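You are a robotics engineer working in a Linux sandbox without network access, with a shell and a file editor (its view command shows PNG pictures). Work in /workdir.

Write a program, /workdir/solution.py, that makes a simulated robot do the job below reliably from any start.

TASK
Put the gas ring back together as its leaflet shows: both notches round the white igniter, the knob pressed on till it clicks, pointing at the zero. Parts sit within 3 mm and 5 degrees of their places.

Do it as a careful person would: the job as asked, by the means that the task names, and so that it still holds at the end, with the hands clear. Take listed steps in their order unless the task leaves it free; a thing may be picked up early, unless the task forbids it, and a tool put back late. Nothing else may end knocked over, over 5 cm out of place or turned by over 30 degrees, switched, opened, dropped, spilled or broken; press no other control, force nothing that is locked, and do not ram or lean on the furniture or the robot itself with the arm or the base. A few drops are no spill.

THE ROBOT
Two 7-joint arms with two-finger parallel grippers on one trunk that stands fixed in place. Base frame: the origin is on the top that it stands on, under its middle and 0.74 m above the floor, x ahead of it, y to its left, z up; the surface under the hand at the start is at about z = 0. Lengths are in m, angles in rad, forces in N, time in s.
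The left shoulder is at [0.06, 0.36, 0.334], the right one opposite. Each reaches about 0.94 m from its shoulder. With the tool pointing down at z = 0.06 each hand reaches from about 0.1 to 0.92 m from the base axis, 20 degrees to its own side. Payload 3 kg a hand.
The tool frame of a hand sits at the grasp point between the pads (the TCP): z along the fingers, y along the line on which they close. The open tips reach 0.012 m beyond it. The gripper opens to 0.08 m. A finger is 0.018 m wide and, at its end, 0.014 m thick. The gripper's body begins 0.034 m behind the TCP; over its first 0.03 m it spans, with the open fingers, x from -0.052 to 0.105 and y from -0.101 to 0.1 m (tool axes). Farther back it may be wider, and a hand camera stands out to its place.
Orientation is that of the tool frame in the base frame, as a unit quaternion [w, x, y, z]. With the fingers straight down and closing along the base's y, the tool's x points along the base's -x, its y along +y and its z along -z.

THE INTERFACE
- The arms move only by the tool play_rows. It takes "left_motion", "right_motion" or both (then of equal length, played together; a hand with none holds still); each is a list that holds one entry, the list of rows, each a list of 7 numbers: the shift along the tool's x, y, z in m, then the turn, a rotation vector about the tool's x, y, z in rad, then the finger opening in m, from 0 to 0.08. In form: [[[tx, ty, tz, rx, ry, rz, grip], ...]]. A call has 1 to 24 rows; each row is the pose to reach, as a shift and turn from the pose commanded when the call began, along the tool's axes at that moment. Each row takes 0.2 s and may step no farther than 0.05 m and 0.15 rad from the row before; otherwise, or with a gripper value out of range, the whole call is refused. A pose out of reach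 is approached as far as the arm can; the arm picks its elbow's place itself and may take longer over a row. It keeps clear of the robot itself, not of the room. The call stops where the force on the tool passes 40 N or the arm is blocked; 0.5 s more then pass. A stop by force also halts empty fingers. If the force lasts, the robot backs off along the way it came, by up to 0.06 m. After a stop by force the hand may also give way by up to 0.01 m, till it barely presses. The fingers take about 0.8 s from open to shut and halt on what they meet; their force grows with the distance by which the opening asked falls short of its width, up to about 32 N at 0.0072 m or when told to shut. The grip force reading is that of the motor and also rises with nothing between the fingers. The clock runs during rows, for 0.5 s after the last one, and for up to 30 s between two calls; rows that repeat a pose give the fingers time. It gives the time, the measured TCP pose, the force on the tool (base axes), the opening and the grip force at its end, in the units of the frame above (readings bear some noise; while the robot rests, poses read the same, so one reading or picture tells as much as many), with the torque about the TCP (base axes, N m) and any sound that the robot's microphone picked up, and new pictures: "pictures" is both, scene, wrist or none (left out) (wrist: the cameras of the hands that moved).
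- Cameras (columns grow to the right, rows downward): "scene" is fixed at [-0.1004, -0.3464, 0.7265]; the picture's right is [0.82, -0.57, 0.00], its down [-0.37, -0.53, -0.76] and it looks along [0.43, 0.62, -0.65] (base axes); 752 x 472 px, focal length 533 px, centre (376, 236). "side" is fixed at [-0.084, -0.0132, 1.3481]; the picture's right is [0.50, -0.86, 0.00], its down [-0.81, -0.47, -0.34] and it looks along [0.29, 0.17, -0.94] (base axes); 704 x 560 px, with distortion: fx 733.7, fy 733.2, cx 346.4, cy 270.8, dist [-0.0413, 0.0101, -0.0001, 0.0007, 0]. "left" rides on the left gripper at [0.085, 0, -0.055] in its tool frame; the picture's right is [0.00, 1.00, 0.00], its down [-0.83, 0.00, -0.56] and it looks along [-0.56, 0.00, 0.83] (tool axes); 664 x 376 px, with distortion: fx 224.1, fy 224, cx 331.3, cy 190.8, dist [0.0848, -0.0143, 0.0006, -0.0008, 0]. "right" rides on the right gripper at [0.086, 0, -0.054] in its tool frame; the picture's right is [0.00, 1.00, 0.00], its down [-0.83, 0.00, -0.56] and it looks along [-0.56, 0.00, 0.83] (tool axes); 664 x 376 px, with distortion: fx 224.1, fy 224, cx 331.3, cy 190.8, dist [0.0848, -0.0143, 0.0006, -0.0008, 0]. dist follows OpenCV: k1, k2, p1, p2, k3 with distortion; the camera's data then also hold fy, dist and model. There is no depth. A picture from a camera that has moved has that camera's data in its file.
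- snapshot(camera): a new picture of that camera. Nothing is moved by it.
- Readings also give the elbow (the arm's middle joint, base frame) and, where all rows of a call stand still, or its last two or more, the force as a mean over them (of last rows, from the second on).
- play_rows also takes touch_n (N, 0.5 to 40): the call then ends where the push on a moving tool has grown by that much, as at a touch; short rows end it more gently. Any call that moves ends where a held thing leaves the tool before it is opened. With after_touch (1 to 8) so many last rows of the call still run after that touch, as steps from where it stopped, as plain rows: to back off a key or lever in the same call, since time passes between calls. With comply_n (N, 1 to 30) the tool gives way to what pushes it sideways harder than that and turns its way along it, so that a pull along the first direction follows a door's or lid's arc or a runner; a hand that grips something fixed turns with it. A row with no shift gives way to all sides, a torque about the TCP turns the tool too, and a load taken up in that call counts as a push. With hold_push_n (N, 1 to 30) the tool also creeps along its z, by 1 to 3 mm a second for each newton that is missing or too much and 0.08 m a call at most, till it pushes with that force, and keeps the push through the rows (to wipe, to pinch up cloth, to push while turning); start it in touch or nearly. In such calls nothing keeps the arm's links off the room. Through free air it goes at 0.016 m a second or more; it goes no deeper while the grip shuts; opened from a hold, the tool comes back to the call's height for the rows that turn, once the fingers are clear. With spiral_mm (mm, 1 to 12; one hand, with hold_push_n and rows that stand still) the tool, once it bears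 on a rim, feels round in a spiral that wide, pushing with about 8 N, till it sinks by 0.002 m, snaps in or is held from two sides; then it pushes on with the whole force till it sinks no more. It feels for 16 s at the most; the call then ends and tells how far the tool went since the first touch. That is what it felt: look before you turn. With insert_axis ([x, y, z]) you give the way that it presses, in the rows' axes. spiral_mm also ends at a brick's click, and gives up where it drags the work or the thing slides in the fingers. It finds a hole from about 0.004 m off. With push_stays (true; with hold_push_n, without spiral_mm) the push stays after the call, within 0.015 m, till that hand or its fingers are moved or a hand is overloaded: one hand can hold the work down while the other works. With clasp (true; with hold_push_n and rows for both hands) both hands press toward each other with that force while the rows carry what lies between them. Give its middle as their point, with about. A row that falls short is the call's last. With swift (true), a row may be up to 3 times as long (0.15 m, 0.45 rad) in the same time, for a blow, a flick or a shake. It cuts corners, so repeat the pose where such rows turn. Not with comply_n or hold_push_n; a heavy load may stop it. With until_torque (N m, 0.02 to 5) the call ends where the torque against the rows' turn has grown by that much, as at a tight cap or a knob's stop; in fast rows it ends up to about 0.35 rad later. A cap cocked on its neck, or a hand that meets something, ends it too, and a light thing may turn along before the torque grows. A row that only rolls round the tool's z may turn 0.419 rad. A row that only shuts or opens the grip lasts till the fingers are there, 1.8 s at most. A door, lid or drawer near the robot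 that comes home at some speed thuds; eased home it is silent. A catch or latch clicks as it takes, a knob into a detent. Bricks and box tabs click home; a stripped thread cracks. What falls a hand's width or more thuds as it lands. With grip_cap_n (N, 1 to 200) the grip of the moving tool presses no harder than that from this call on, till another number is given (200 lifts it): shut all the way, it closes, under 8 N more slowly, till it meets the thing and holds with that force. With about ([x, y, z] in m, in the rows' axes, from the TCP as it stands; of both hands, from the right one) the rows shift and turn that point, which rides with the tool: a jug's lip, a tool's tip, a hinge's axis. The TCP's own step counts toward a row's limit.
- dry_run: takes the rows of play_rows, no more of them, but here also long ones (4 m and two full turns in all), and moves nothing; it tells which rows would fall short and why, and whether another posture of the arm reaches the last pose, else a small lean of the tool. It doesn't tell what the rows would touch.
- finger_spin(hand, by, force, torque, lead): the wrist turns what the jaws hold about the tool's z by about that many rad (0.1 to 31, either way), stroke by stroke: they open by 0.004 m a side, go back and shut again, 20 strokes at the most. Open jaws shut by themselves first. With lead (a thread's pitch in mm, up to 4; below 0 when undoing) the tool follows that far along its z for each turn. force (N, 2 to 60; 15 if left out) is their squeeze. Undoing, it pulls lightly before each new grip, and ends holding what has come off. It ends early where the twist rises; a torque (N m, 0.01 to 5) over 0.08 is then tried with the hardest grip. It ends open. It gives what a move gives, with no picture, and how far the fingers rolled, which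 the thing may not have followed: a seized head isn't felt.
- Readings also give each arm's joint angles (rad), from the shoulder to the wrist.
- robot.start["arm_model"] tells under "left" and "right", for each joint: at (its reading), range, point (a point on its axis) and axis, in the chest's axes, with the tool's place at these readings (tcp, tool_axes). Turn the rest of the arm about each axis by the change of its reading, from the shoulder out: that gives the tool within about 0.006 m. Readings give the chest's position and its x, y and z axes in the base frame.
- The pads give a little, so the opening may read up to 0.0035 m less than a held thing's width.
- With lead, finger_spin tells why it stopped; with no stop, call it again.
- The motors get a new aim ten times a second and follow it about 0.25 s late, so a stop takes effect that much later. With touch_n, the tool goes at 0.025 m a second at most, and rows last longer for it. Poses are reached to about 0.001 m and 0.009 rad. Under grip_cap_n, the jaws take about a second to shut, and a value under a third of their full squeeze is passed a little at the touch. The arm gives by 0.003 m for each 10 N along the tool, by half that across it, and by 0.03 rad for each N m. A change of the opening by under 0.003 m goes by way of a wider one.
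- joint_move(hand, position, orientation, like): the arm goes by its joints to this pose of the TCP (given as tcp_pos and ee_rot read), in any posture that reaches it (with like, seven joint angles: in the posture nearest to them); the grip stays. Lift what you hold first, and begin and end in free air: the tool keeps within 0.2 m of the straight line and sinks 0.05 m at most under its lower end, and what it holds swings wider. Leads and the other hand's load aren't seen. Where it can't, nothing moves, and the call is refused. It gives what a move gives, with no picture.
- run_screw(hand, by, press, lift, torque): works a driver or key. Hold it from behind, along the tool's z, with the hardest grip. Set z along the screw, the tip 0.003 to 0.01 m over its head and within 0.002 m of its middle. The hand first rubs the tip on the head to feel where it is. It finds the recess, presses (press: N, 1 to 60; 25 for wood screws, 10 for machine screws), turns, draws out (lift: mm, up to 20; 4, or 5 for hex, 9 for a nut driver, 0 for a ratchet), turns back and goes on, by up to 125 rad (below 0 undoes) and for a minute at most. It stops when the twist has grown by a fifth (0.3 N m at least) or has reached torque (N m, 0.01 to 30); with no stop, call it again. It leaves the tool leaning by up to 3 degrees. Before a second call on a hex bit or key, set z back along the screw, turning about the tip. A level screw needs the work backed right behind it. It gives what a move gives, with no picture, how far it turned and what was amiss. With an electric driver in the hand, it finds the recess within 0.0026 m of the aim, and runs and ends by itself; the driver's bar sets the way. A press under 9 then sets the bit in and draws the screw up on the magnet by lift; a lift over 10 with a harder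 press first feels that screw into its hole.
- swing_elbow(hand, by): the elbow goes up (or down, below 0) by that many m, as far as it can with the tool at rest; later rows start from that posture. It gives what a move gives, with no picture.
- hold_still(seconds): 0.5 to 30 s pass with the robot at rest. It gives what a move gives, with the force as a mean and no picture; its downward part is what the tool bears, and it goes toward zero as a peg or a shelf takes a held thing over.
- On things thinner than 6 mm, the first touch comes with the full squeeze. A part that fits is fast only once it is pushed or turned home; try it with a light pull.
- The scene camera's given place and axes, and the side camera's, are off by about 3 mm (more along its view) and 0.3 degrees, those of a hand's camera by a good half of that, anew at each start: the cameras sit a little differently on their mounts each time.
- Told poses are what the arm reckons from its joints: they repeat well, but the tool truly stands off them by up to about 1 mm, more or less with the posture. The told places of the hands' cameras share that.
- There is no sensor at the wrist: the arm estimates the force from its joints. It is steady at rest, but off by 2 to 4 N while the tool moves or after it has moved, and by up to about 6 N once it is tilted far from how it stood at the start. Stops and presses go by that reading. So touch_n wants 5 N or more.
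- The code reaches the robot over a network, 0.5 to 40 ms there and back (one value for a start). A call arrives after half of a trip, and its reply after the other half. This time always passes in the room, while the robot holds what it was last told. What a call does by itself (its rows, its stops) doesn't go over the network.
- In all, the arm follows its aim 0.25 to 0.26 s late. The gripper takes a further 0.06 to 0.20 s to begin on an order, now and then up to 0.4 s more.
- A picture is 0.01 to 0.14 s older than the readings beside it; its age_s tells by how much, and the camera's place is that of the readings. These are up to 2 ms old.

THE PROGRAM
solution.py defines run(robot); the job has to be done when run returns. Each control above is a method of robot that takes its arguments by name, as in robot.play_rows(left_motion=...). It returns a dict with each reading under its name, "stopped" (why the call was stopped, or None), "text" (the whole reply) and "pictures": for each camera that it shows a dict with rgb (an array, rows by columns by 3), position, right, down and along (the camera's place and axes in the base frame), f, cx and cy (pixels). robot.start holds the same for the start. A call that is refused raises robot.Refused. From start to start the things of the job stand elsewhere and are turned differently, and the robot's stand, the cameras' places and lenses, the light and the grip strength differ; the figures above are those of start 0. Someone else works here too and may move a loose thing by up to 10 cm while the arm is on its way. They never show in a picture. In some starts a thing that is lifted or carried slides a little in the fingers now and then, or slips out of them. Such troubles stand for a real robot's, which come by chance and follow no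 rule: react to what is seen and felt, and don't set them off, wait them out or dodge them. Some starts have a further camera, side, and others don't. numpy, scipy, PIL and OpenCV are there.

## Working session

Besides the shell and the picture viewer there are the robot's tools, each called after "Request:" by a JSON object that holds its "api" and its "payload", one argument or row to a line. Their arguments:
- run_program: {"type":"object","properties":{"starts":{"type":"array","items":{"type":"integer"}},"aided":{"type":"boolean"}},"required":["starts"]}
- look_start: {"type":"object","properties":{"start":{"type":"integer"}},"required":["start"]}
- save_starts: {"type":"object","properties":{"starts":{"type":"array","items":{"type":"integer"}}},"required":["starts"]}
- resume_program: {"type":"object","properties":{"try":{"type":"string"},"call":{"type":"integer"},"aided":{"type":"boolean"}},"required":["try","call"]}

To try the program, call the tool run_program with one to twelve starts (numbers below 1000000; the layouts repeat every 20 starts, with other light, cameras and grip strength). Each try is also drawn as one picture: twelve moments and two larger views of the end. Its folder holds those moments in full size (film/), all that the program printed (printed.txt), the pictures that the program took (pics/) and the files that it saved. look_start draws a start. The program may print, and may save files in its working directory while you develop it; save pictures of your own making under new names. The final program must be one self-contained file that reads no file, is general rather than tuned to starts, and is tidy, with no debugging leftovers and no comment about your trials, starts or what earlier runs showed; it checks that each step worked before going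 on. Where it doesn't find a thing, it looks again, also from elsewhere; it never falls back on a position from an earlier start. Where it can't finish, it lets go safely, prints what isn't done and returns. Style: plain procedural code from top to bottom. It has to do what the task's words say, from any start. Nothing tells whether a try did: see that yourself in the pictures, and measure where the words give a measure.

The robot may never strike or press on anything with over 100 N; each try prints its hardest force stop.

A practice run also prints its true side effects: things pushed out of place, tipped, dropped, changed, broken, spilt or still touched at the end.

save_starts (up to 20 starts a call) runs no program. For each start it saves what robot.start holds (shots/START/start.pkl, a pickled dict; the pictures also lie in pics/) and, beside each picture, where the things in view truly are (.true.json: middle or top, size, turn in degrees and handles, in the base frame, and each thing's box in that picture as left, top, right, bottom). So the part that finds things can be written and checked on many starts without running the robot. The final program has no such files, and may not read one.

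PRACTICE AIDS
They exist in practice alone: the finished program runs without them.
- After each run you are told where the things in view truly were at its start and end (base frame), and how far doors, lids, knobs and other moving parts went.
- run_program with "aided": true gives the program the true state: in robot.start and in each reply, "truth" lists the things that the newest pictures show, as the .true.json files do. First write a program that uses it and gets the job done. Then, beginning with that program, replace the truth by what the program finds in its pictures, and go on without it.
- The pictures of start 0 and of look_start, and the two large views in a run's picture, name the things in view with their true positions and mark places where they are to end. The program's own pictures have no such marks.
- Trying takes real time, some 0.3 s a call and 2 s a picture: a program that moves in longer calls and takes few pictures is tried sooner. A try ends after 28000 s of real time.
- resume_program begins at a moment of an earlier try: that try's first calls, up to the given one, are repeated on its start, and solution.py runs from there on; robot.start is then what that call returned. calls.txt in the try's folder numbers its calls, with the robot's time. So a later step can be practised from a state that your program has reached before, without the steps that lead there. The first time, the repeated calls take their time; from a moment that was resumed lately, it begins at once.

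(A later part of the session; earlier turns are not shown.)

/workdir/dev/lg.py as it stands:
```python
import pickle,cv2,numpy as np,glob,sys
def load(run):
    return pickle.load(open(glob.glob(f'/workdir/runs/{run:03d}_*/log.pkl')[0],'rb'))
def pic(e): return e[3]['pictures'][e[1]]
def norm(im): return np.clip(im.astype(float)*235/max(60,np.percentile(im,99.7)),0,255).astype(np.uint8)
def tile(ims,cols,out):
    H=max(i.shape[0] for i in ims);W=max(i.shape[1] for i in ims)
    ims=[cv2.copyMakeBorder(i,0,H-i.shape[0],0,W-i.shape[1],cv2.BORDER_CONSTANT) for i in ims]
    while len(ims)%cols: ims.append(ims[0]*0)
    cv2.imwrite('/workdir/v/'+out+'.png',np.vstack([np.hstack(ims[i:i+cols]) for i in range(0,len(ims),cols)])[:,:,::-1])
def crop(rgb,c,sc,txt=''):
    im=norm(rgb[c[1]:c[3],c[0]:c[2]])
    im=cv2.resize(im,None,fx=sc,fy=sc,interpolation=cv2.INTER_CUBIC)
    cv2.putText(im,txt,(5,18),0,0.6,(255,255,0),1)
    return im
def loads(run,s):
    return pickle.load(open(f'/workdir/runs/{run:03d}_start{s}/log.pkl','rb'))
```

```bash
cd /workdir && cat dev/hooks.py dev/build.sh dev/sum.py dev/show.py dev/lay.py
```

```text
# ================= dev hooks
import pickle as _pk, sys as _sys, time as _time, traceback as _tb
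_NM={'stove':'gas ring','pan':'drip pan','crown':'burner crown','cap':'burner cap','support':'pan support','star':'coffee pot star','collar':'knob collar','knob':'gas knob'}
_D={'views':[],'fits':[],'log':[],'name':'stove','w':None,'plans':[]}
def _log(*a):
    w=_D['w'];_D['log'].append('%5.0f '%(w['reply']['clock'] if w and 'reply' in w else 0)+' '.join(str(x) for x in a))
def _p6(p):
    e=Rotation.from_matrix(p[:3,:3]).as_euler('ZYX')/DEG
    return '(%.1f %.1f %.1f|%.1f %.1f %.1f)'%(*(p[:3,3]/MM),*e)
def _s6(a,b): return '[%.2f %.2f %.2f|%.2f %.2f %.2f]'%tuple(step_between(a,b)/SPREAD_UNITS)
class _Spy:
    def __init__(s,r): s.r=r;s.start=r.start;s.Refused=r.Refused;s.n=0
    def __getattr__(s,k):
        f=getattr(s.r,k)
        def g(**kw):
            r=f(**kw);s.n+=1
            if k=='snapshot':
                _D.update({'ring':t['centre'] for t in r.get('truth',[]) if t['name']=='gas ring'})
                _D['truth']=[t for t in r.get('truth',[]) if t['name']==_NM[_D['name']]]
            elif k=='dry_run':
                if 'short' in r['text']: _log('DRY',r['text'][:330])
            else:
                ex=[l for l in r['text'].split('\n') if l and 'joints allow' not in l and not l.startswith(('clock','left_','right_','chest'))]
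                h='left' if 'left_motion' in kw or kw.get('hand')=='left' else 'right'
                if ex or r['stopped']: _log('CALL',s.n,k,h,r[h+'_ft_force'],r[h+'_width'],' | '.join(ex)[:400])
            return r
        return g
def _wrap(fn,after):
    f=globals()[fn]
    def g(*a,**k):
        r=f(*a,**k);after(r,*a,**k);return r
    globals()[fn]=g
def _a_look(v,w,h):
    _D['w']=w;v['id']=len(_D['views']);v['truth']=_D.get('truth');v['call']=w['robot'].n
    _D['views'].append(v)
def _tr(v): return ' '.join('T(%s y%s t%s z%s)'%(t['centre'][:2],t['yaw'],t['tilt'],t['foot_top_z'][0]) for t in v.get('truth') or [])
def _a_fit(r,name,views,pose,spread,others,axes=None,calibrate=False):
    who=_sys._getframe(2).f_code.co_name
    if who in ('recognise','<genexpr>','<listcomp>'): return
    _D['fits'].append((who,name,[v['id'] for v in views],pose,r[0],r[1],dict(others)))
    _log('  f%d'%(len(_D['fits'])-1),who,name,'v%d/%d'%(views[-1]['id'],len(views)),'q%.2f'%r[1],_s6(pose,r[0]),_p6(r[0]) if who in('pick','survey') else '',_tr(views[-1]) if who=='pick' else '')
    if calibrate: _log('MOUNT',*[_s6(CAMERA_MOUNT,views[0]['mounts'][h]) for h in HANDS])
def _a_rec(r,name,views,pose,spread,others):
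    who=_sys._getframe(2).f_code.co_name
    if who=='detect': return
    _D['fits'].append((who,name,[v['id'] for v in views],pose,r[0],r[1],dict(others)))
    _log('  f%d'%(len(_D['fits'])-1),who,name,'v%d/%d'%(views[-1]['id'],len(views)),'q%.2f'%r[1],_s6(pose,r[0]),_tr(views[-1]))
def _a_detect(r,name,views,low,high,others,*a,**k):
    if r[0] is not None: _D['fits'].append(('detect',name,[v['id'] for v in best_views(name,views,r[0],others,3)],r[0],r[0],r[1],dict(others)))
    _log('  f%d'%(len(_D['fits'])-1),'detect',name,'q%.2f'%r[1],_p6(r[0]) if r[0] is not None else None)
def _a_plan(r,w,name,*a):
    if r is None: return _log('PLAN',name,None)
    h,g,goal=r[:3];f=lambda t:'r%.3f tw%.0f yaw%.0f'%(arm_coordinates(h,t)[1],arm_coordinates(h,t)[3]/DEG,np.arctan2(-t[1,0],-t[0,0])/DEG)
    _log('PLAN',name,h,'call',w['robot'].n,'pitch %.0f'%(arm_coordinates(h,goal@g)[4]/DEG),f(w['poses'][name]@g),'->',f(goal@g),'cost %.1f'%min([p[0] for p in _D['plans'] if p[2] is g]+[99]),_p6(goal))
def _a_watch(r,w,name,h,held):
    if r is None: return _log(' WATCH lost',w['reply'][h+'_width'])
    e='';t=_D['views'][-1].get('truth')
    if t and 'ring' in _D:
        rel=apply(inv(w['poses']['stove'])@w['poses'][name],np.array([0,0,SHAPES[name]['top']/2]))
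        tr=np.array(t[0]['centre'])-[_D['ring'][0]+.016,_D['ring'][1],0]
        e='ERR %.1f %.1f %.1f y%.0f t%.0f'%(*((rel-[-tr[1],tr[0],tr[2]])/MM),t[0]['yaw'],t[0]['tilt'])
    d=shift_between(name,held,r)
    _log(' watch',name,'c%d'%w['robot'].n,_p6(inv(seat_of(w,name))@w['poses'][name]),'SLIDE '+_s6(np.eye(4),r@inv(held)) if d>0.8*MM else '',e)
_wrap('look',_a_look);_wrap('fit',_a_fit);_wrap('recognise',_a_rec);_wrap('detect',_a_detect);_wrap('plan_step',_a_plan);_wrap('watch',_a_watch)
_wrap('first_workable',lambda r,w,n,p,*a:_D.update(plans=p))
_wrap('pick',lambda r,w,n,h,g:_log('PICK',n,None if r is None else _s6(g,inv(r)),w['reply'][h+'_width'],w['reply'][h+'_gripper_force']))
_wrap('lower',lambda r,w,n,*a:_log('LOWER',n,r,_tr(_D['views'][-1])))
_wrap('search',lambda r,w,n,*a:_log('SEARCH',n,r))
_wrap('let_go',lambda r,w,n,*a:_log('LETGO',n,r,_p6(inv(seat_of(w,n))@w['poses'][n]) if n in w['poses'] else None))
_fp=fit_part
def fit_part(w,name):
    _D['name']=name;r=_fp(w,name);_log('DONE',name,r);return r
_run=run
def run(robot):
    t=_time.process_time()
    try: _run(_Spy(robot))
    except Exception: _log('EXC',_tb.format_exc());print('EXC')
    finally:
        _log('END cpu %.0f'%(_time.process_time()-t))
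        open('log.txt','w').write('\n'.join(_D['log'])+'\n')
        w=_D['w'] or {}
        _pk.dump({'views':[{k:x for k,x in dict(v,image=v['image'].astype(np.float16)).items() if k not in('mounts','open')} for v in _D['views']],'fits':_D['fits'],'mounts':w.get('mounts'),'room':w.get('room'),'poses':w.get('poses')},open('dev.pkl','wb'))
#!/bin/bash
cd /workdir
if [ "$1" = final ]; then cat src/[a-d]_*.py > solution.py; else cat src/[a-d]_*.py dev/hooks.py $1 > solution.py; fi
python -c "import runpy;runpy.run_path('solution.py')" && wc -l solution.py
import sys,glob,re
for d in sorted(glob.glob(f'/workdir/runs/{int(sys.argv[1]):03d}_start*'),key=lambda d:int(d.split('start')[1])):
    if len(sys.argv)>2 and d.split('start')[1] not in sys.argv[2:]: continue
    print('=====',d.split('/')[-1]);cur='';last='';n=0
    for l in open(d+'/log.txt'):
        t=l[6:].strip();w=t.split()
        if not w: continue
        if w[0]=='PLAN': cur+=' |'+(f" {w[2][0].upper()} c{w[4]} p{w[6]} {w[13]} ${w[15]}" if len(w)>5 else t)+(' RELAY' if ' 0.0|' in t else '');n=0
        elif w[0]=='watch':
            n+=1;last=t[t.index('ERR')+4:] if 'ERR' in t else ''
            if 'SLIDE' in t: cur+=' '+re.search(r'SLIDE \[.*?\]',t).group(0)
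        elif w[0]=='LOWER': cur+=f' n{n} e({last})'+('' if w[2]=='True' else ' NOTHOME');n=0
        elif w[0]=='LETGO': cur+=' go'+' '.join(w[3:])+q+('' if w[2]=='True' else ' BAD')
        elif w[0]=='DONE': print(w[1],cur,'' if w[2]=='True' else 'FAILED');cur=''
        elif w[0]=='PICK': cur+=' NOPICK' if w[2]=='None' else ''
        elif w[0]=='CALL':
            k=[x for x in ('left the tool','snap','pop','thud','as much as was asked','out of reach','blocked') if x in t]
            cur+=' <'+w[1]+' '+(','.join(k).replace('as much as was asked','touch') or t[20:200])+'>'
        elif w[0]=='DRY': cur+=' DRY('+t[t.find('(')+1:][:50]+')'
        elif re.match(r'f\d+',w[0]):
            q=' '+w[4] if w[1]!='detect' else ''
            if w[1]=='detect': cur+=f' {w[2][:3]}{w[3][2:]}'
        elif w[0]=='MOUNT': pass
        elif w[0]=='END': print(cur,l.strip())
        else: cur+=' '+t[:200]
# show.py run start size fit[:box] ...
import sys,glob,pickle
sys.path.insert(0,'/workdir/dev')
exec(''.join(open(f).read() for f in sorted(glob.glob('/workdir/src/[a-d]_*.py')))+open('/workdir/dev/ov.py').read())
def loadrun(run,s):
    D=pickle.load(open(f'/workdir/runs/{int(run):03d}_start{s}/dev.pkl','rb'))
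    for v in D['views']: v['image']=v['image'].astype(np.float32);v['mounts']=D['mounts']
    return D
if __name__=='__main__':
    D=loadrun(sys.argv[1],sys.argv[2]);size=int(sys.argv[3]);ims=[]
    for a in sys.argv[4:]:
        if a[0]=='v':
            im=inorm(cv2.resize(D['views'][int(a[1:])]['image'],None,fx=size/664,fy=size/664,interpolation=cv2.INTER_CUBIC)).copy();cv2.putText(im,a,(5,18),0,0.55,(255,255,0),1);ims.append(im);continue
        who,n,ids,p0,p,q,o=D['fits'][int(a.rstrip('b'))]
        ims.append(overlay(D['views'][ids[0 if who=='detect' else -1]],[(n,p)],size,f'{a} {who} {q:.2f}',o,a.endswith('b')))
    tile(ims,min(len(ims),2000//size),'a')
import json,glob,pickle
names=['gas ring','drip pan','burner crown','burner cap','pan support','coffee pot star','knob collar','gas knob','gas ring leaflet']
for s in range(20):
    T={}
    oth=[]
    for f in glob.glob(f'shots/{s}/pics/*.true.json'):
        for t in json.load(open(f))['things']:
            if t['name'] in names: T[t['name']]=t
            else: oth.append((t['name'],tuple(t['centre'][:2])))
    st=pickle.load(open(f'shots/{s}/start.pkl','rb'))
    print('---',s,st['left_tcp_pos'],st['right_tcp_pos'],st['pictures']['scene']['position'],st['chest position'], 'side' in st['pictures'])
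    for n in names:
        if n in T:
            t=T[n];print('  ',n,t['centre'],t['size'],t['yaw'],t['tilt'],t['foot_top_z'], {k:v for k,v in t.items() if k not in('name','centre','size','yaw','tilt','foot_top_z','box')})
        else: print('  ',n,'MISSING')
    print('   ',sorted(set(o[0] for o in oth)))
```

View /workdir/start0/pics/000_scene.png

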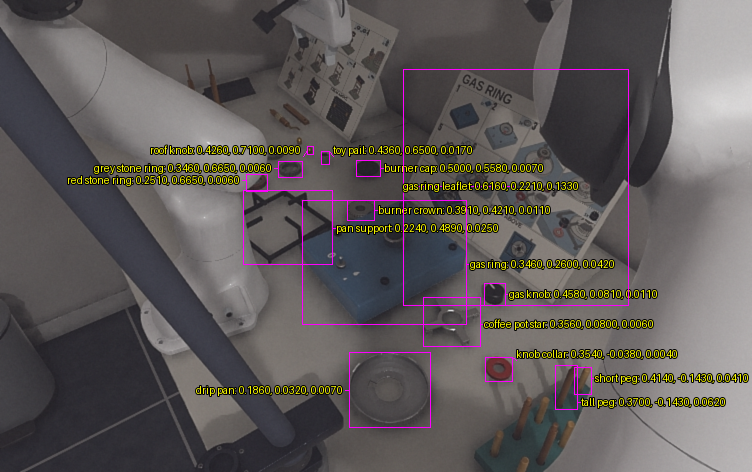

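View /workdir/start0/pics/000_side.png

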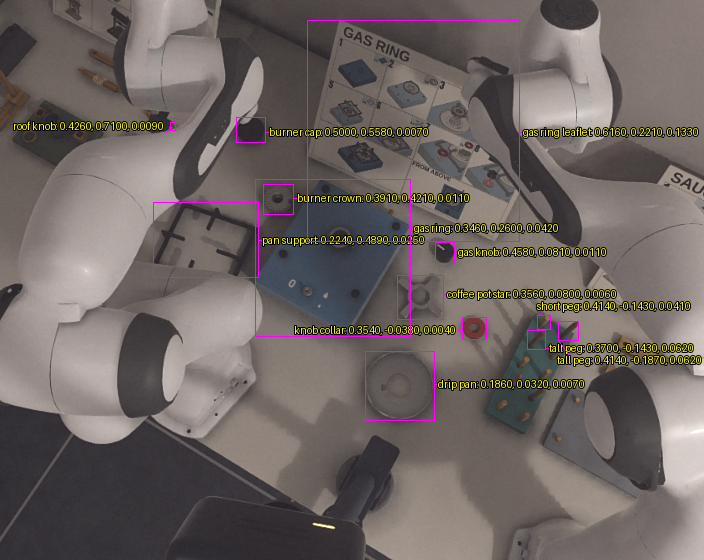

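```bash
cd /workdir && python dev/sum.py 9; cat dev/ov.py; ls runs runs/009_start0 v
```

```text
===== 009_start0
pan  sto.81 sup.94 pan.84 sta.82 cap.97 cro.83 col.79 kno.91 | L c51 p-0 yaw-60 $0.6 <87 touch> n11 e(-0.8 0.8 0.8 y-90 t0) NOTHOME SLIDE [-0.03 -0.20 -0.04|0.12 0.76 -0.15] <109 touch> n10 e(-0.9 0.5 1.3 y-90 t0) NOTHOME SLIDE [-0.03 -0.16 -0.01|-0.22 0.58 -0.14] <119 touch> n4 e(-1.2 0.3 1.0 y-90 t0) NOTHOME FAILED
 170 END cpu 27
===== 009_start1
pan  sto.71 sup.93 pan.63 sta.74 cap.94 cro.80 col.80 kno.87 | L c51 p-0 yaw-45 $0.7 SLIDE [-0.05 0.22 0.04|-0.68 0.03 -0.28] n6 e(-0.0 0.1 1.2 y-90 t0) go(-0.0 0.0 0.6|-43.0 -0.3 0.3) q0.70 BAD 
crown  | R c86 p10 yaw45 $28.7 <94 touch> NOPICK | R c96 p10 yaw45 $28.7 <102 touch> NOPICK | R c104 p10 yaw45 $28.7 <110 touch> NOPICK | R c112 p10 yaw45 $28.7 <118 touch> NOPICK | R c120 p10 yaw45 $28.7 <126 touch> NOPICK | R c128 p10 yaw45 $28.7 <134 touch> NOPICK FAILED
 219 END cpu 29
===== 009_start5
pan  sto.72 sup.87 pan.82 sta.87 cap.86 cro.59 col.77 kno.89 | L c50 p-0 yaw-75 $0.3 n6 e(0.8 0.8 0.1 y-90 t0) go(-1.3 0.5 0.8|-81.8 -0.3 0.5) q0.69 BAD 
crown  | L c84 p20 yaw45 $30.5 <92 touch> NOPICK | L c94 p20 yaw45 $30.5 <100 touch> NOPICK | L c102 p20 yaw45 $30.5 <108 touch> NOPICK | L c110 p20 yaw45 $30.5 <116 eft [0.6, -1.6, 1.3] 0.0799 stops so far: 1, the hardest at 40 N | stopped in row 9 (left hand): the force on the tool passed its limit at 40 N (the readings are from after the sto> NOPICK | L c118 p20 yaw45 $30.5 <120 eft [0.5, 0.2, -0.6] 0.0799 stops so far: 1, the hardest at 40 N> <122 eft [0.1, 0.1, -0.5] 0.0799 stops so far: 1, the hardest at 40 N> <124 eft [-0.3, -0.5, 1.8] 0.0799 stops so far: 2, the hardest at 40 N | stopped in row 9 (left hand): the force on the tool passed its limit at 40 N (the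 readings are from after the st> NOPICK | L c126 p20 yaw45 $30.5 <128 eft [-1.1, -0.4, 0.2] 0.0799 stops so far: 2, the hardest at 40 N> <130 eft [-0.4, 0.0, 0.4] 0.0799 stops so far: 2, the hardest at 40 N> <132 eft [0.8, -0.8, 0.9] 0.0799 stops so far: 3, the hardest at 40 N | stopped in row 9 (left hand): the force on the tool passed its limit at 40 N (the readings are from after the sto> NOPICK FAILED
 <133 eft [-0.5, -0.6, 0.5] 0.0799 stops so far: 3, the hardest at 40 N> <134 eft [-2.4, -0.1, -0.2] 0.0799 stops so far: 3, the hardest at 40 N> <135 eft [-1.6, 0.6, 0.0] 0.0799 stops so far: 3, the hardest at 40 N> 214 END cpu 29
===== 009_start11
pan  sto.88 DRY(row 23: the arm is stretched; short by 0.004 m and) DRY(row 23: the arm is stretched; short by 0.008 m and) DRY(row 18: the arm is stretched; short by 0.004 m and) sup.94 pan.60 sta.86 cap.93 cro.79 col.82 kno.93 | L c47 p10 yaw0 $3.1 SLIDE [0.01 0.33 0.08|-1.03 -0.09 -0.07] n5 e(-0.2 -0.3 0.9 y-91 t0) go(0.1 0.2 0.7|0.5 -0.6 0.3) q0.75 
crown  | L c79 p0 yaw-60 $27.9 <85 touch> NOPICK | L c87 p0 yaw-60 $27.9 <93 touch> NOPICK | L c95 p0 yaw-60 $27.9 <101 touch> NOPICK | L c103 p0 yaw-60 $27.9 <109 touch> NOPICK | L c111 p0 yaw-60 $27.9 <117 touch> NOPICK | L c119 p0 yaw-60 $27.9 <125 eft [-0.6, -0.3, 0.9] 0.0798 stops so far: 1, the hardest at 40 N | stopped in row 9 (left hand): the force on the tool passed its limit at 40 N (the readings are from after the st> NOPICK FAILED
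 <126 eft [0.4, -0.9, 0.7] 0.0798 stops so far: 1, the hardest at 40 N> 190 END cpu 27
===== 009_start13
pan  sto.77 sup.91 pan.68 sta.79 cap.90 cro.76 col.83 kno.91 DRY(row 21: the arm would meet the other arm; short by) | L c53 p-0 yaw-120 $1.8 n5 e(-0.1 -0.7 0.7 y-89 t0) go(-0.4 0.0 0.3|0.6 -0.2 -0.1) q0.75 
crown  | L c84 p0 yaw-135 $4.5 n5 e(0.9 -0.2 -0.0 y-90 t0) go(-0.0 0.7 0.1|-0.0 0.2 0.2) q0.87 
cap  | L c114 p-0 yaw-75 $1.3 n5 e(0.3 -0.1 -0.3 y-125 t1) go(-0.1 0.2 0.3|45.0 0.4 0.2) q0.74 
support  DRY(row 20: the arm would meet the other arm; short by) | R c150 p0 yaw-180 $0.7 <154 out of reach> NOPICK DRY(row 3: the arm would meet the other arm; short by ) | R c158 p0 yaw90 $0.8 n8 e(-0.7 0.9 -0.9 y-90 t0) go(-0.4 -0.4 -0.9|89.9 0.2 -0.1) q0.70 
star  | L c197 p-0 yaw-135 $1.8 <232 touch> n11 e(1.5 -0.3 -0.0 y-90 t0) go(0.2 -0.3 -0.0|89.8 0.3 0.1) q0.77 
collar  | L c241 p-0 yaw-15 $5.2 <263 touch> n5 e(-0.7 -1.2 1.3 y-57 t0) NOTHOME <273 touch> n4 e(-1.0 -1.1 1.0 y-57 t1) NOTHOME <283 touch> n4 e(-0.8 -1.4 1.3 y-59 t1) go(0.5 -0.0 1.3|-165.0 0.3 -0.5) q0.55 
knob  | R c293 p0 yaw-150 $2.3 <317 snap,touch> n5 e(-0.1 -1.3 -0.2 y-92 t0) go(-0.2 -0.2 0.2|-0.0 0.0 0.0) q0.70 
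 446 END cpu 42
===== 009_start14
pan  sto.85 sup.88 pan.60 sta.76 cap.83 cro.73 col.86 kno.89 | L c51 p-0 yaw150 $1.9 <78 touch> n7 e(-0.7 0.1 -0.0 y-89 t1) go(0.1 -0.4 0.9|-0.3 -0.1 -0.4) q0.61 
crown  | L c86 p0 yaw-135 $4.6 cro.76 SEARCH crown True NOPICK | L c106 p-10 yaw105 $6.5 <131 touch> n6 e(0.2 0.1 0.5 y-90 t0) go(0.4 0.5 0.3|-0.4 -0.4 -0.0) q0.74 
cap  | L c139 p0 yaw180 $1.5 n5 e(-0.7 0.1 -0.0 y-48 t0) go(-0.6 0.1 -0.0|-120.0 0.4 -0.2) q0.73 
support  DRY(row 24: the arm would meet the other arm; short by) DRY(row 18: the arm would meet the other arm; short by) | R c178 p10 yaw180 $2.1 <182 out of reach> NOPICK DRY(row 3: the arm would meet the other arm; short by ) DRY(row 2: the arm would meet the other arm; short by ) DRY(row 8: the arm would meet the other arm; short by ) DRY(row 12: the arm would meet the other arm; short by) DRY(row 8: the arm would meet the other arm; short by ) DRY(row 6: the arm would meet the other arm; short by ) DRY(row 3: the arm would meet the other arm; short by ) DRY(row 5: the arm would meet the other arm; short by ) DRY(row 2: the arm would meet the other arm; short by ) DRY(row 18: the arm would meet the other arm; short by) DRY(row 15: the arm would meet the other arm; short by) | L c199 p28 yaw-90 $20.0 SLIDE [-0.07 0.01 0.38|-0.02 -5.98 -0.01] n5 e(-0.1 -0.2 -1.0 y180 t0) go(0.5 0.2 -1.1|90.0 -0.0 -0.1) q0.77 
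star  | R c233 p0 yaw135 $1.5 n11 e(-1.5 -0.2 0.3 y180 t0) go(-0.0 -0.2 0.2|90.2 0.1 0.1) q0.65 
collar  | R c275 p-0 yaw15 $2.2 <303 touch> n7 e(0.2 -1.1 1.3 y129 t0) go(0.6 -0.1 1.1|179.9 -0.2 -0.6) q0.53 
knob  | R c311 p10 yaw30 $2.0 <346 touch> <347 snap> n11 e(-1.0 1.2 -0.4 y-88 t0) go(-0.2 0.6 -0.2|0.4 0.1 -0.1) q0.65 
 493 END cpu 47
from lg import tile
from lg import norm as inorm
def overlay(view,items,size=380,txt='',others={},box=None):
    pts=[]
    for n,p in items:
        o={k:v for k,v in others.items() if k!=n}
        P,pl,st=match_edges(view,SHAPES[n],p,o,1.0)
        pts.append(np.c_[project(view,p,P),st])
    uv=pts[0][:,:2] if len(pts[0]) else np.array([[0,0],[664,376]])
    lo=uv.min(0)-10;hi=uv.max(0)+10;c=(lo+hi)/2;sc=size/(hi-lo).max();sz=(size,size)
    A=np.array([[sc,0,size/2-sc*c[0]],[0,sc,size/2-sc*c[1]]])
    if box: sc=size/664;A=np.array([[sc,0,0],[0,sc,0.]]);sz=(size,int(376*sc))
    im=inorm(cv2.warpAffine(view['image'],A,sz,flags=cv2.INTER_CUBIC)).copy()
    for u in np.vstack(pts):
        x,y=np.round(A@np.r_[u[:2],1]).astype(int).tolist()
        cv2.circle(im,(x,y),0 if box and size<900 else 1,(0,255,0) if u[2]>.5 else (255,0,255),-1)
    cv2.putText(im,txt,(5,18),0,0.55,(255,255,0),1)
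    return im
runs:
002_start7
003_start7
004_start14
005_start14
006_start0
006_start11
006_start12
006_start13
006_start14
006_start7
007_start15
008_start3
009_start0
009_start1
009_start11
009_start13
009_start14
009_start5

runs/009_start0:
calls.txt
dev.pkl
film
film.png
log.txt
pics
printed.txt
solution.py

v:
a.png
all_scene0.png
all_scene1.png
all_side0.png
all_side1.png
b.png
```

```bash
cd /workdir && cat > dev/lay2.py <<'E'
import json,glob,pickle,numpy as np
NM={'stove':'gas ring','pan':'drip pan','crown':'burner crown','cap':'burner cap','support':'pan support','star':'coffee pot star','collar':'knob collar','knob':'gas knob'}
def truth(s):
    T={}
    for f in glob.glob(f'/workdir/shots/{s}/pics/*.true.json'):
        for t in json.load(open(f))['things']: T.setdefault(t['name'],[]).append(t)
    return T
if __name__=='__main__':
  for s in range(20):
    T=truth(s);c=T['gas ring'][0]['centre'];c=np.array([c[0]+.016,c[1]])
    print(s,'cup',c.round(3),' '.join('%s(%d,%d|%d)'%(k[:3],*((np.array(T[n][0]['centre'][:2])-c)*1000),T[n][0]['yaw']) for k,n in NM.items() if n in T and k!='stove'))
E
python dev/lay2.py; grep -n "crown" runs/009_start1/log.txt | head -12;  grep -n "crown" runs/009_start5/log.txt | head -8
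```

```text
0 cup [0.362 0.26 ] pan(-176,-228|128) cro(29,160|-75) cap(138,298|-35) sup(-137,228|10) sta(-6,-180|167) col(-8,-298|-137) kno(96,-179|-100)
10:   62   f7 detect crown q0.80 (364.6 111.0 0.0|-5.0 0.0 0.0)
52:  140 PLAN crown right call 86 pitch 10 r0.573 tw24 yaw130 -> r0.476 tw-46 yaw45 cost 28.7 (361.6 -40.3 64.6|-90.0 0.1 -0.1)
53:  153   f38 pick crown v33/1 q0.82 [-0.74 0.09 0.25|-0.00 -0.01 -0.13] (363.9 111.1 0.2|-5.1 -0.0 -0.0) T([0.365, 0.112] y-5.0 t0 z0.0)
54:  153   f39 pick crown v33/1 q0.83 [-0.01 0.01 0.23|-0.00 -0.00 -0.00] (363.9 111.2 0.2|-5.1 -0.0 -0.0) T([0.365, 0.112] y-5.0 t0 z0.0)
55:  158   f40 pick crown v34/1 q0.78 [0.27 -0.13 0.26|-0.01 -0.01 -0.05] (364.2 111.0 0.3|-5.2 -0.0 -0.0) T([0.365, 0.112] y-5.0 t0 z0.0)
56:  158   f41 pick crown v34/2 q0.80 [-0.15 0.08 0.14|-0.01 -0.01 0.02] (364.0 111.1 0.1|-5.1 -0.0 -0.0) T([0.365, 0.112] y-5.0 t0 z0.0)
58:  161 PICK crown None 0.08 0.1
59:  161 PLAN crown right call 96 pitch 10 r0.573 tw24 yaw130 -> r0.476 tw-46 yaw45 cost 28.7 (361.6 -40.3 64.6|-90.0 0.1 -0.1)
60:  162   f42 pick crown v35/1 q0.83 [0.02 0.00 0.15|-0.01 -0.01 0.06] (364.2 111.0 0.2|-5.1 -0.0 -0.0) T([0.365, 0.112] y-5.0 t0 z0.0)
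61:  162   f43 pick crown v35/1 q0.83 [0.00 0.00 0.15|-0.00 -0.01 0.00] (364.2 111.0 0.2|-5.1 -0.0 -0.0) T([0.365, 0.112] y-5.0 t0 z0.0)
62:  167   f44 pick crown v36/1 q0.79 [-0.05 -0.20 0.18|-0.00 -0.00 -0.04] (364.1 110.8 0.2|-5.1 -0.0 -0.0) T([0.365, 0.112] y-5.0 t0 z0.0)
63:  167   f45 pick crown v36/2 q0.81 [0.04 0.05 0.22|-0.01 -0.01 0.02] (364.2 110.8 0.2|-5.1 -0.0 -0.0) T([0.365, 0.112] y-5.0 t0 z0.0)
10:   64   f7 detect crown q0.59 (431.0 506.0 0.0|-5.3 0.0 0.0)
52:  136 PLAN crown left call 84 pitch 20 r0.382 tw143 yaw130 -> r0.358 tw82 yaw45 cost 30.5 (363.9 359.8 64.4|-90.0 0.1 0.1)
53:  149   f38 pick crown v33/1 q0.76 [0.30 0.43 0.02|0.00 -0.00 0.01] (431.3 506.4 0.0|-5.3 -0.0 0.0) T([0.43, 0.507] y-5.0 t0 z0.0)
54:  149   f39 pick crown v33/1 q0.76 [0.02 -0.00 0.02|0.00 -0.00 0.00] (431.3 506.4 0.0|-5.3 -0.0 0.0) T([0.43, 0.507] y-5.0 t0 z0.0)
55:  153   f40 pick crown v34/1 q0.75 [-0.68 -0.13 0.29|-0.00 -0.02 0.02] (430.6 506.4 0.3|-5.2 -0.0 -0.0) T([0.43, 0.507] y-5.0 t0 z0.0)
56:  153   f41 pick crown v34/2 q0.72 [0.33 -0.02 0.51|-0.00 0.00 -0.00] (430.9 506.3 0.5|-5.2 0.0 -0.0) T([0.43, 0.507] y-5.0 t0 z0.0)
58:  156 PICK crown None 0.0799 0.1
59:  156 PLAN crown left call 94 pitch 20 r0.382 tw143 yaw130 -> r0.358 tw82 yaw45 cost 30.5 (363.9 359.8 64.4|-90.0 0.1 0.1)Traceback (most recent call last):
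  File "/workdir/dev/lay2.py", line 10, in <module>
    T=truth(s);c=T['gas ring'][0]['centre'];c=np.array([c[0]+.016,c[1]])
                 ~^^^^^^^^^^^^
KeyError: 'gas ring'
```

```bash
cd /workdir && sed -i "s/T=truth(s);c=T\['gas ring'\]\[0\]\['centre'\]/T=truth(s);c=T['gas ring'][0]['centre'] if 'gas ring' in T else [-.016,0]/" dev/lay2.py && python dev/lay2.py; python dev/show.py 9 1 660 v33 v34 v32 v30 v29 v28
```

```text
0 cup [0.362 0.26 ] pan(-176,-228|128) cro(29,160|-75) cap(138,298|-35) sup(-137,228|10) sta(-6,-180|167) col(-8,-298|-137) kno(96,-179|-100)
1 cup [0. 0.] pan(272,-242|162) cro(365,112|-5) cap(585,252|110) sup(215,161|92) sta(436,-215|130) col(199,-365|-8) kno(405,-341|-109)
2 cup [0. 0.] pan(119,-212|84) cro(399,121|147) cap(496,275|65) sup(253,169|-177) sta(431,-236|112) col(548,-279|90) kno(608,-344|-74)
3 cup [0.362 0.06 ] pan(-93,-216|-174) cro(76,210|110) cap(49,300|114) sup(-132,220|-99) sta(74,-175|130) col(-39,-337|-65) kno(125,-372|9)
4 cup [0. 0.] pan(226,-191|22) cro(455,305|-117) cap(479,210|9) sup(251,244|46) sta(397,-174|133) col(487,-356|19) kno(557,-365|110)
5 cup [0.362 0.36 ] pan(-121,-279|-118) cro(68,147|-5) cap(-4,230|-161) sup(-163,237|-177) sta(60,-206|126) col(198,-311|10) kno(34,-323|-115)
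6 cup [0. 0.] pan(130,-204|-129) cro(411,203|-28) cap(430,300|-119) sup(248,245|22) sta(368,-165|145) col(426,-371|-50) kno(413,-280|-165)
7 cup [0.362 0.01 ] pan(-110,-190|-6) cro(2,230|-32) cap(118,297|91) sup(-145,256|-98) sta(50,-188|123) col(21,-310|-58) kno(120,-416|166)
8 cup [0.362 0.36 ] pan(-158,-287|-85) cro(79,153|-13) cap(60,251|-1) sup(-126,206|91) sta(27,-217|107) col(-91,-165|-103) kno(117,-324|-56)
9 cup [0. 0.] pan(235,-272|67) cro(413,123|-27) cap(443,265|-147) sup(140,169|176) sta(404,-227|117) col(549,-378|-170) kno(392,-361|-85)
10 cup [0. 0.] pan(206,-257|-104) cro(459,110|-98) cap(483,280|85) sup(292,163|-91) sta(415,-244|-149) col(590,-378|37) kno(246,-373|10)
11 cup [0.362 0.46 ] pan(-145,-291|-165) cro(105,158|-80) cap(6,184|-142) sup(-193,223|79) sta(22,-237|117) col(139,-248|97) kno(155,-363|106)
12 cup [ 0.362 -0.04 ] pan(-71,-187|173) cro(99,308|13) cap(88,187|-135) sup(-138,236|180) sta(83,-182|129) col(266,-304|133) kno(111,-335|15)
13 cup [0. 0.] pan(64,-149|-59) cro(388,223|-5) cap(404,310|-80) sup(230,260|-8) sta(262,-213|-94) col(334,-319|-159) kno(399,-256|114)
14 cup [0. 0.] pan(206,-244|27) cro(444,193|86) cap(530,364|162) sup(93,182|178) sta(399,-180|123) col(389,-311|42) kno(469,-313|-115)
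15 cup [0. 0.] pan(297,-311|-77) cro(414,84|-7) cap(472,181|117) sup(264,120|83) sta(453,-266|6) col(445,-417|86) kno(544,-408|178)
16 cup [0.362 0.06 ] pan(-229,-176|-2) cro(42,190|69) cap(163,262|84) sup(-120,209|173) sta(67,-189|123) col(-76,-227|162) kno(170,-341|-62)
17 cup [0. 0.] pan(265,-250|174) cro(553,258|129) cap(413,194|37) sup(187,193|-177) sta(430,-246|137) col(543,-377|168) kno(465,-362|31)
18 cup [0.362 0.36 ] pan(-170,-266|137) cro(174,228|34) cap(79,188|-57) sup(-130,207|174) sta(74,-175|130) col(84,-323|-29) kno(209,-351|-78)
19 cup [ 0.362 -0.04 ] pan(-104,-285|-113) cro(59,184|174) cap(43,265|9) sup(-190,253|7) sta(77,-195|-166) col(-42,-144|39) kno(267,-290|2)
```

View /workdir/v/a.png

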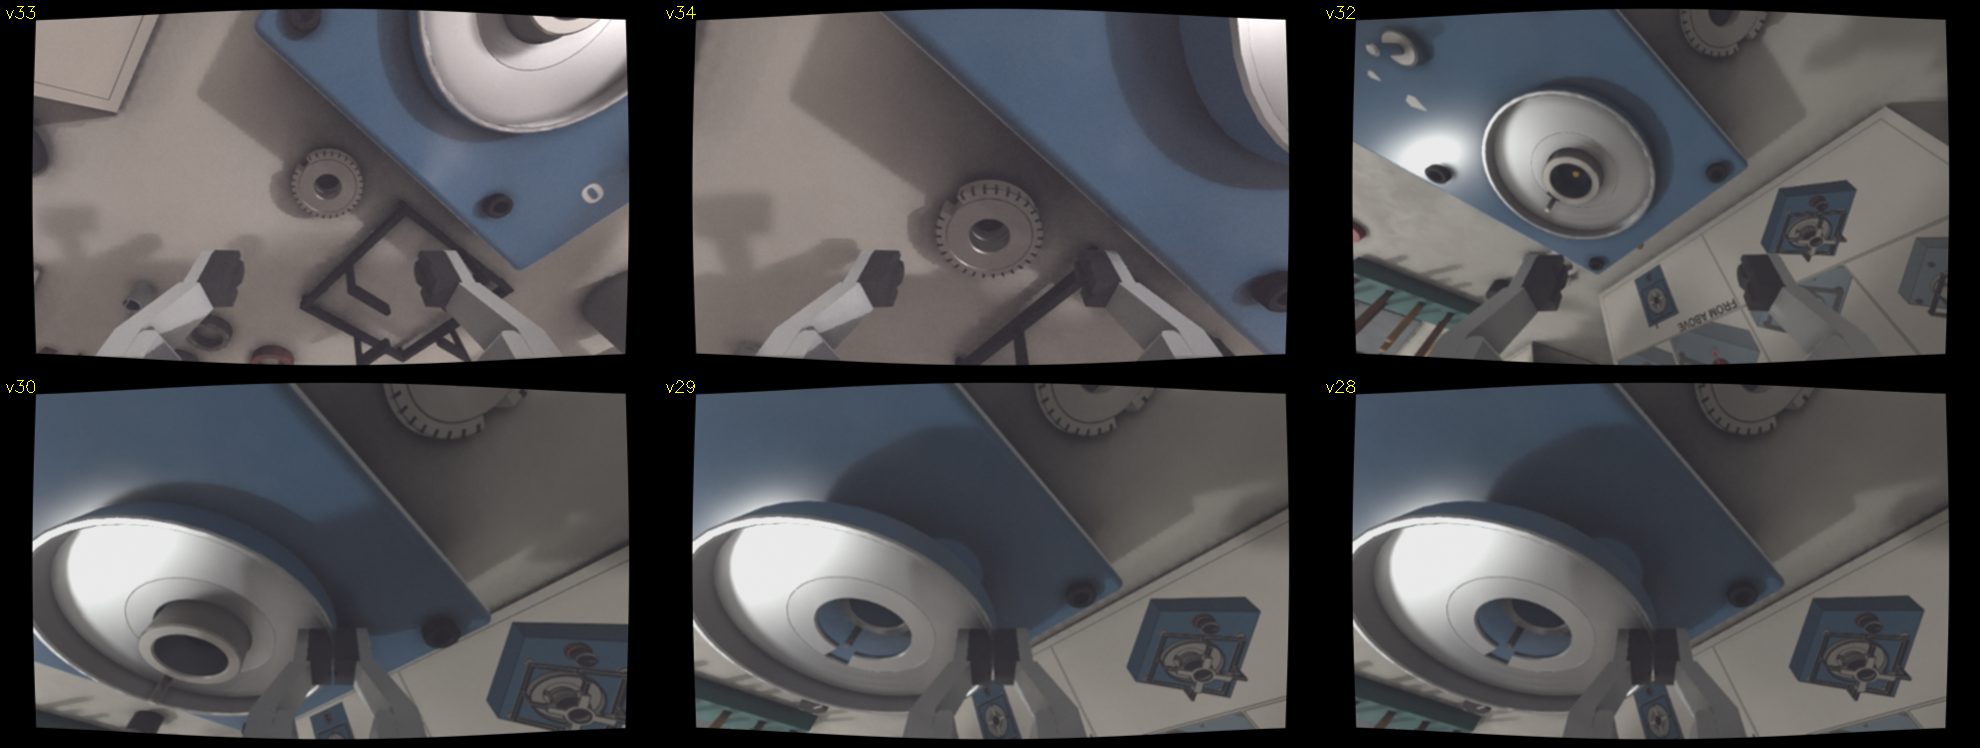

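```bash
cd /workdir && grep -n -A6 "DONE cap" runs/009_start13/log.txt | cut -c1-520; grep -n -A8 "DONE cap" runs/009_start14/log.txt | cut -c1-520; sed -n 148,160p runs/009_start13/calls.txt | cut -c1-200; ls runs/009_start14/film; grep -c . runs/009_start0/log.txt; grep -E "lower|LOWER" runs/009_start0/log.txt
```

```text
118:  206 DONE cap True
119-  218 DRY right hand would fall short: row 20, 21 (row 20: the arm would meet the other arm; short by 0.187 m and 0.0 rad; another posture of the arm reaches the last pose)
120-  218 PLAN support right call 150 pitch 0 r0.596 tw-37 yaw82 -> r0.474 tw84 yaw-180 cost 0.7 (312.4 8.8 57.4|-180.0 0.0 0.0)
121-  228 CALL 154 play_rows right [-0.5, -0.1, -1.6] 0.0278 right hand out of reach, approached as far as the arm can: row 7 (row 7: the arm would meet the other arm; short by 0.037 m and 0.0 rad)
122-  230 PICK support None 0.0278 0.0
123-  230 DRY right hand would fall short: row 3 (row 3: the arm would meet the other arm; short by 0.29 m and 0.0 rad; another posture of the arm reaches the last pose)
124-  232 PLAN support right call 158 pitch 0 r0.649 tw56 yaw172 -> r0.410 tw-7 yaw90 cost 0.8 (312.4 8.8 57.4|0.0 -0.0 -0.0)
138:  262 DONE cap True
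139-  272 DRY right hand would fall short: row 24 (row 24: the arm would meet the other arm; short by 0.272 m and 0.157 rad; another posture of the arm reaches the last pose)
140-  272 DRY right hand would fall short: row 18 (row 18: the arm would meet the other arm; short by 0.015 m and 0.017 rad; another posture of the arm reaches the last pose)
141-  272 PLAN support right call 178 pitch 10 r0.533 tw-44 yaw88 -> r0.483 tw85 yaw180 cost 2.1 (362.1 10.1 57.6|90.0 0.0 -0.1)
142-  282 CALL 182 play_rows right [-1.2, 0.9, 0.2] 0.0278 right hand out of reach, approached as far as the arm can: row 13 (row 13: the arm would meet the other arm; short by 0.015 m and 0.017 rad)
143-  285 PICK support None 0.0278 0.1
144-  285 DRY right hand would fall short: row 3, 4, 5, 6, 7, 8, 9, 10, 11, 12, 13, 14, 15, 16, 17, 18, 19, 20, 21, 22, 23, 24 (row 3: the arm would meet the other arm; short by 0.002 m and 0.122 rad; another posture of the arm reaches the last pose)
145-  285 DRY right hand would fall short: row 2, 3, 4 (row 2: the arm would meet the other arm; short by 0.017 m and 0.017 rad; another posture of the arm reaches the last pose)
146-  285 DRY right hand would fall short: row 8, 9, 10, 11, 12, 13, 14 (row 8: the arm would meet the other arm; short by 0.004 m and 0.122 rad; another posture of the arm reaches the last pose)
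148 217.9 s dry_run
149 218.0 s dry_run
150 218.0 s dry_run
151 218.2 s dry_run
152 223.5 s play_rows
153 228.4 s play_rows
154 230.4 s play_rows
155 230.5 s dry_run
156 232.1 s play_rows
157 232.1 s dry_run
158 232.2 s dry_run
159 232.2 s dry_run
160 237.0 s play_rows
00_0s.png
01_28s.png
02_47s.png
03_88s.png
04_118s.png
05_144s.png
06_183s.png
07_223s.png
08_277s.png
09_349s.png
10_411s.png
11_493s.png
132
  141   f50 lower pan v35/1 q0.60 [0.55 0.19 1.51|-1.12 -0.21 -0.81]  
  141 LOWER pan False T([0.362, 0.259] y-90.0 t2 z0.072)
  157   f81 lower pan v46/1 q0.62 [0.21 -0.03 0.57|-0.67 0.41 -0.43]  
  157 LOWER pan False T([0.362, 0.259] y-90.0 t1 z0.069)
  166   f94 lower pan v51/1 q0.55 [1.33 -1.14 1.24|-1.33 -0.91 0.60]  
  166 LOWER pan False T([0.363, 0.259] y-90.0 t3 z0.071)
```

View /workdir/runs/009_start14/film.png

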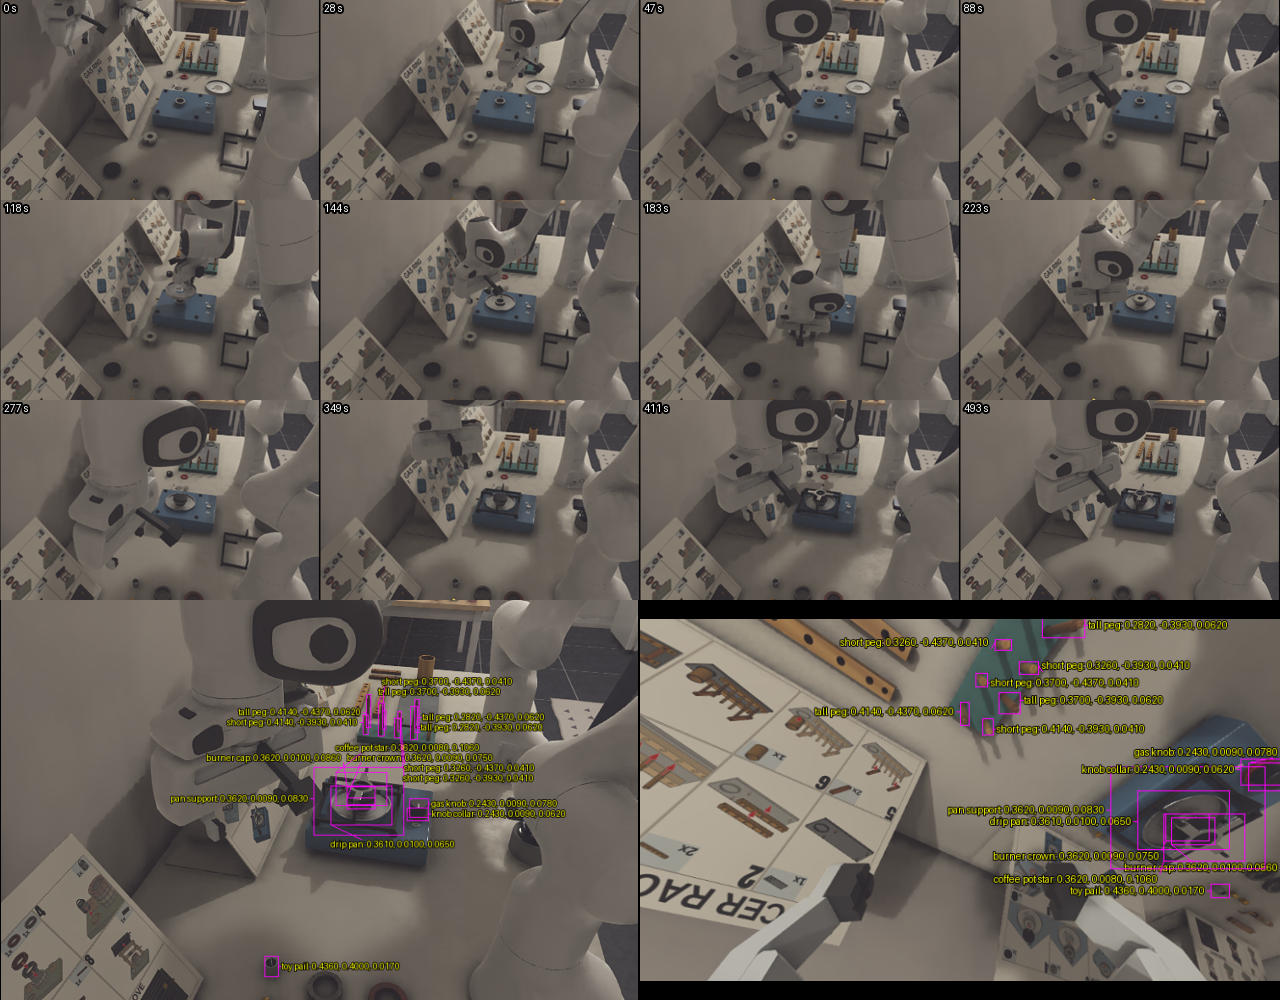

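```bash
cd /workdir && sed -n 1,78p runs/009_start0/log.txt | grep -v "pose_in_hand" | cut -c1-200; python dev/show.py 9 0 660 49 47 50
```

```text
    3   f0 detect stove q0.81 (361.1 259.4 0.0|-90.2 0.0 0.0)
   14   f1 survey stove v13/14 q0.86 [-0.20 0.81 0.00|0.00 0.00 0.18] (362.0 259.6 0.0|-90.0 0.0 0.0) 
   14 MOUNT [0.65 1.05 -3.02|-0.00 -0.07 -0.15] [-0.62 2.68 -4.27|-0.06 -0.17 -0.26]
   67   f2 survey stove v19/20 q0.81 [-0.42 0.29 0.00|0.00 0.00 -0.06] (362.2 260.0 0.0|-90.0 0.0 0.0) 
   67 MOUNT [1.28 1.21 -2.88|-0.03 -0.09 -0.14] [-0.73 2.64 -3.92|-0.09 -0.11 -0.24]
   67   f3 detect support q0.94 (225.0 489.1 0.0|9.9 0.0 0.0)
   67   f4 detect pan q0.84 (186.0 32.1 0.0|128.6 0.0 0.0)
   67   f5 detect star q0.82 (355.5 79.3 0.0|77.5 0.0 0.0)
   67   f6 detect cap q0.97 (500.5 557.4 0.0|-0.0 0.0 0.0)
   67   f7 detect crown q0.83 (391.3 421.2 0.0|-75.2 0.0 0.0)
   67   f8 detect collar q0.79 (353.3 -38.9 0.0|-0.4 0.0 0.0)
   67   f9 detect knob q0.91 (458.8 80.6 0.0|-99.1 0.0 0.0)
   92 PLAN pan left call 51 pitch -0 r0.398 tw-81 yaw159 -> r0.362 tw-4 yaw-60 cost 0.6 (362.2 260.0 58.0|-90.0 0.0 0.0)
  107   f10 pick pan v20/1 q0.75 [-1.41 -0.62 0.84|-0.03 -0.04 -0.51] (187.4 31.4 0.8|128.1 -0.0 -0.0) T([0.186, 0.032] y128.0 t0 z0.0)
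  107   f11 pick pan v20/1 q0.76 [-0.03 -0.03 0.90|-0.04 -0.03 -0.03] (187.4 31.4 0.9|128.1 -0.0 -0.0) T([0.186, 0.032] y128.0 t0 z0.0)
  111   f12 pick pan v21/1 q0.63 [0.49 -0.22 0.61|0.02 -0.04 0.50] (187.3 31.9 0.6|128.6 -0.0 0.0) T([0.186, 0.032] y128.0 t0 z0.0)
  111   f13 pick pan v21/2 q0.68 [-0.26 0.12 0.76|0.01 -0.05 -0.25] (187.3 31.7 0.8|128.4 -0.1 0.0) T([0.186, 0.032] y128.0 t0 z0.0)
  114   f14 pick pan v22/1 q0.56 [0.36 0.97 -0.13|0.05 0.06 -0.77] (186.3 31.6 -0.1|127.8 0.1 0.0) T([0.186, 0.032] y128.0 t0 z0.0)
  114   f15 pick pan v22/3 q0.64 [-0.42 -0.82 0.61|-0.02 -0.02 1.41] (187.2 31.8 0.6|128.3 -0.0 -0.0) T([0.186, 0.032] y128.0 t0 z0.0)
  116   f16 pick pan v23/1 q0.58 [0.46 1.02 -0.01|-0.01 0.02 0.82] (186.1 31.5 0.6|129.1 0.0 -0.0) T([0.185, 0.032] y129.0 t0 z0.0)
  116 PICK pan [0.25 -0.55 -0.34|0.19 0.24 0.79] 0.0027 32.4
  126   f19 sight_stove stove v24/1 q0.76 [-0.10 0.41 -0.46|-0.00 -0.02 0.00]  
  126  watch pan c66 (-0.6 0.5 65.1|0.1 0.2 -0.1)  ERR -0.5 0.5 0.6 y-90 t0
  128   f22 sight_stove stove v25/2 q0.75 [-0.13 0.45 -0.48|-0.03 -0.03 0.01]  
  128  watch pan c68 (0.1 0.1 47.0|0.1 0.2 -0.1)  ERR -0.9 0.1 1.5 y-90 t0
  129   f25 sight_stove stove v26/3 q0.74 [-0.07 0.50 -0.39|-0.02 -0.04 0.02]  
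  129  watch pan c70 (0.5 -0.3 37.0|-0.3 -0.2 0.1)  ERR -0.5 0.7 1.5 y-90 t0
  131   f28 sight_stove stove v27/4 q0.74 [-0.04 0.49 -0.48|-0.05 -0.06 0.00]  
  131  watch pan c72 (-0.0 0.2 32.4|0.2 0.1 -0.2)  ERR -1.0 0.2 0.9 y-90 t0
  132   f31 sight_stove stove v28/4 q0.72 [-0.04 0.44 -0.48|-0.05 -0.06 -0.01]  
  132  watch pan c74 (-0.4 -0.1 29.2|-0.4 -0.2 0.4)  ERR -0.4 -0.2 1.7 y-90 t0
  133   f34 sight_stove stove v29/4 q0.71 [-0.05 0.43 -0.50|-0.05 -0.06 -0.02]  
  133  watch pan c76 (0.1 0.5 28.2|0.2 -0.1 -0.2)  ERR -0.9 0.5 0.7 y-90 t0
  134   f37 sight_stove stove v30/4 q0.73 [-0.04 0.45 -0.52|-0.05 -0.08 -0.01]  
  134  watch pan c78 (0.3 -0.9 28.2|0.2 -0.1 -0.2)  ERR -0.7 0.1 1.7 y-90 t0
  135   f40 sight_stove stove v31/4 q0.74 [-0.04 0.46 -0.49|-0.04 -0.07 -0.01]  
  135  watch pan c80 (-0.6 0.4 27.3|-0.3 0.4 0.1)  ERR -0.6 0.3 1.8 y-90 t0
  137   f43 sight_stove stove v32/4 q0.74 [-0.04 0.43 -0.49|-0.04 -0.07 -0.02]  
  137  watch pan c82 (0.8 -0.2 27.5|0.2 0.0 -0.1)  ERR -1.2 -0.2 1.0 y-90 t0
  138   f46 sight_stove stove v33/4 q0.71 [-0.07 0.36 -0.47|-0.03 -0.05 -0.01]  
  138  watch pan c84 (-0.6 0.3 26.6|-0.2 -0.1 0.2)  ERR -0.6 0.3 1.1 y-90 t0
  139   f49 sight_stove stove v34/4 q0.70 [-0.08 0.39 -0.49|-0.04 -0.05 -0.02]  
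  139  watch pan c86 (0.2 -0.1 27.3|-0.3 -0.1 0.2)  ERR -0.8 0.8 0.8 y-90 t0
  139 CALL 87 play_rows left [2.5, 1.0, 1.0] 0.0027 stopped in row 5 (left hand): the force on the tool changed by as much as was asked; the commanded pose now lies on the row's line, as far along as 
  141   f50 lower pan v35/1 q0.60 [0.55 0.19 1.51|-1.12 -0.21 -0.81]  
  141 LOWER pan False T([0.362, 0.259] y-90.0 t2 z0.072)
  143   f53 sight_stove stove v36/4 q0.72 [-0.05 0.44 -0.54|-0.06 -0.05 -0.02]  
  143  watch pan c90 (0.1 -1.7 46.5|0.1 0.4 -0.4) SLIDE [-0.03 -0.20 -0.04|0.12 0.76 -0.15] ERR -0.9 0.4 1.0 y-90 t1
  145   f56 sight_stove stove v37/4 q0.71 [-0.05 0.46 -0.45|-0.05 -0.04 -0.01]  
  145  watch pan c92 (-0.1 0.3 37.2|-0.1 0.3 -0.1)  ERR -1.1 0.3 1.7 y-90 t0
```

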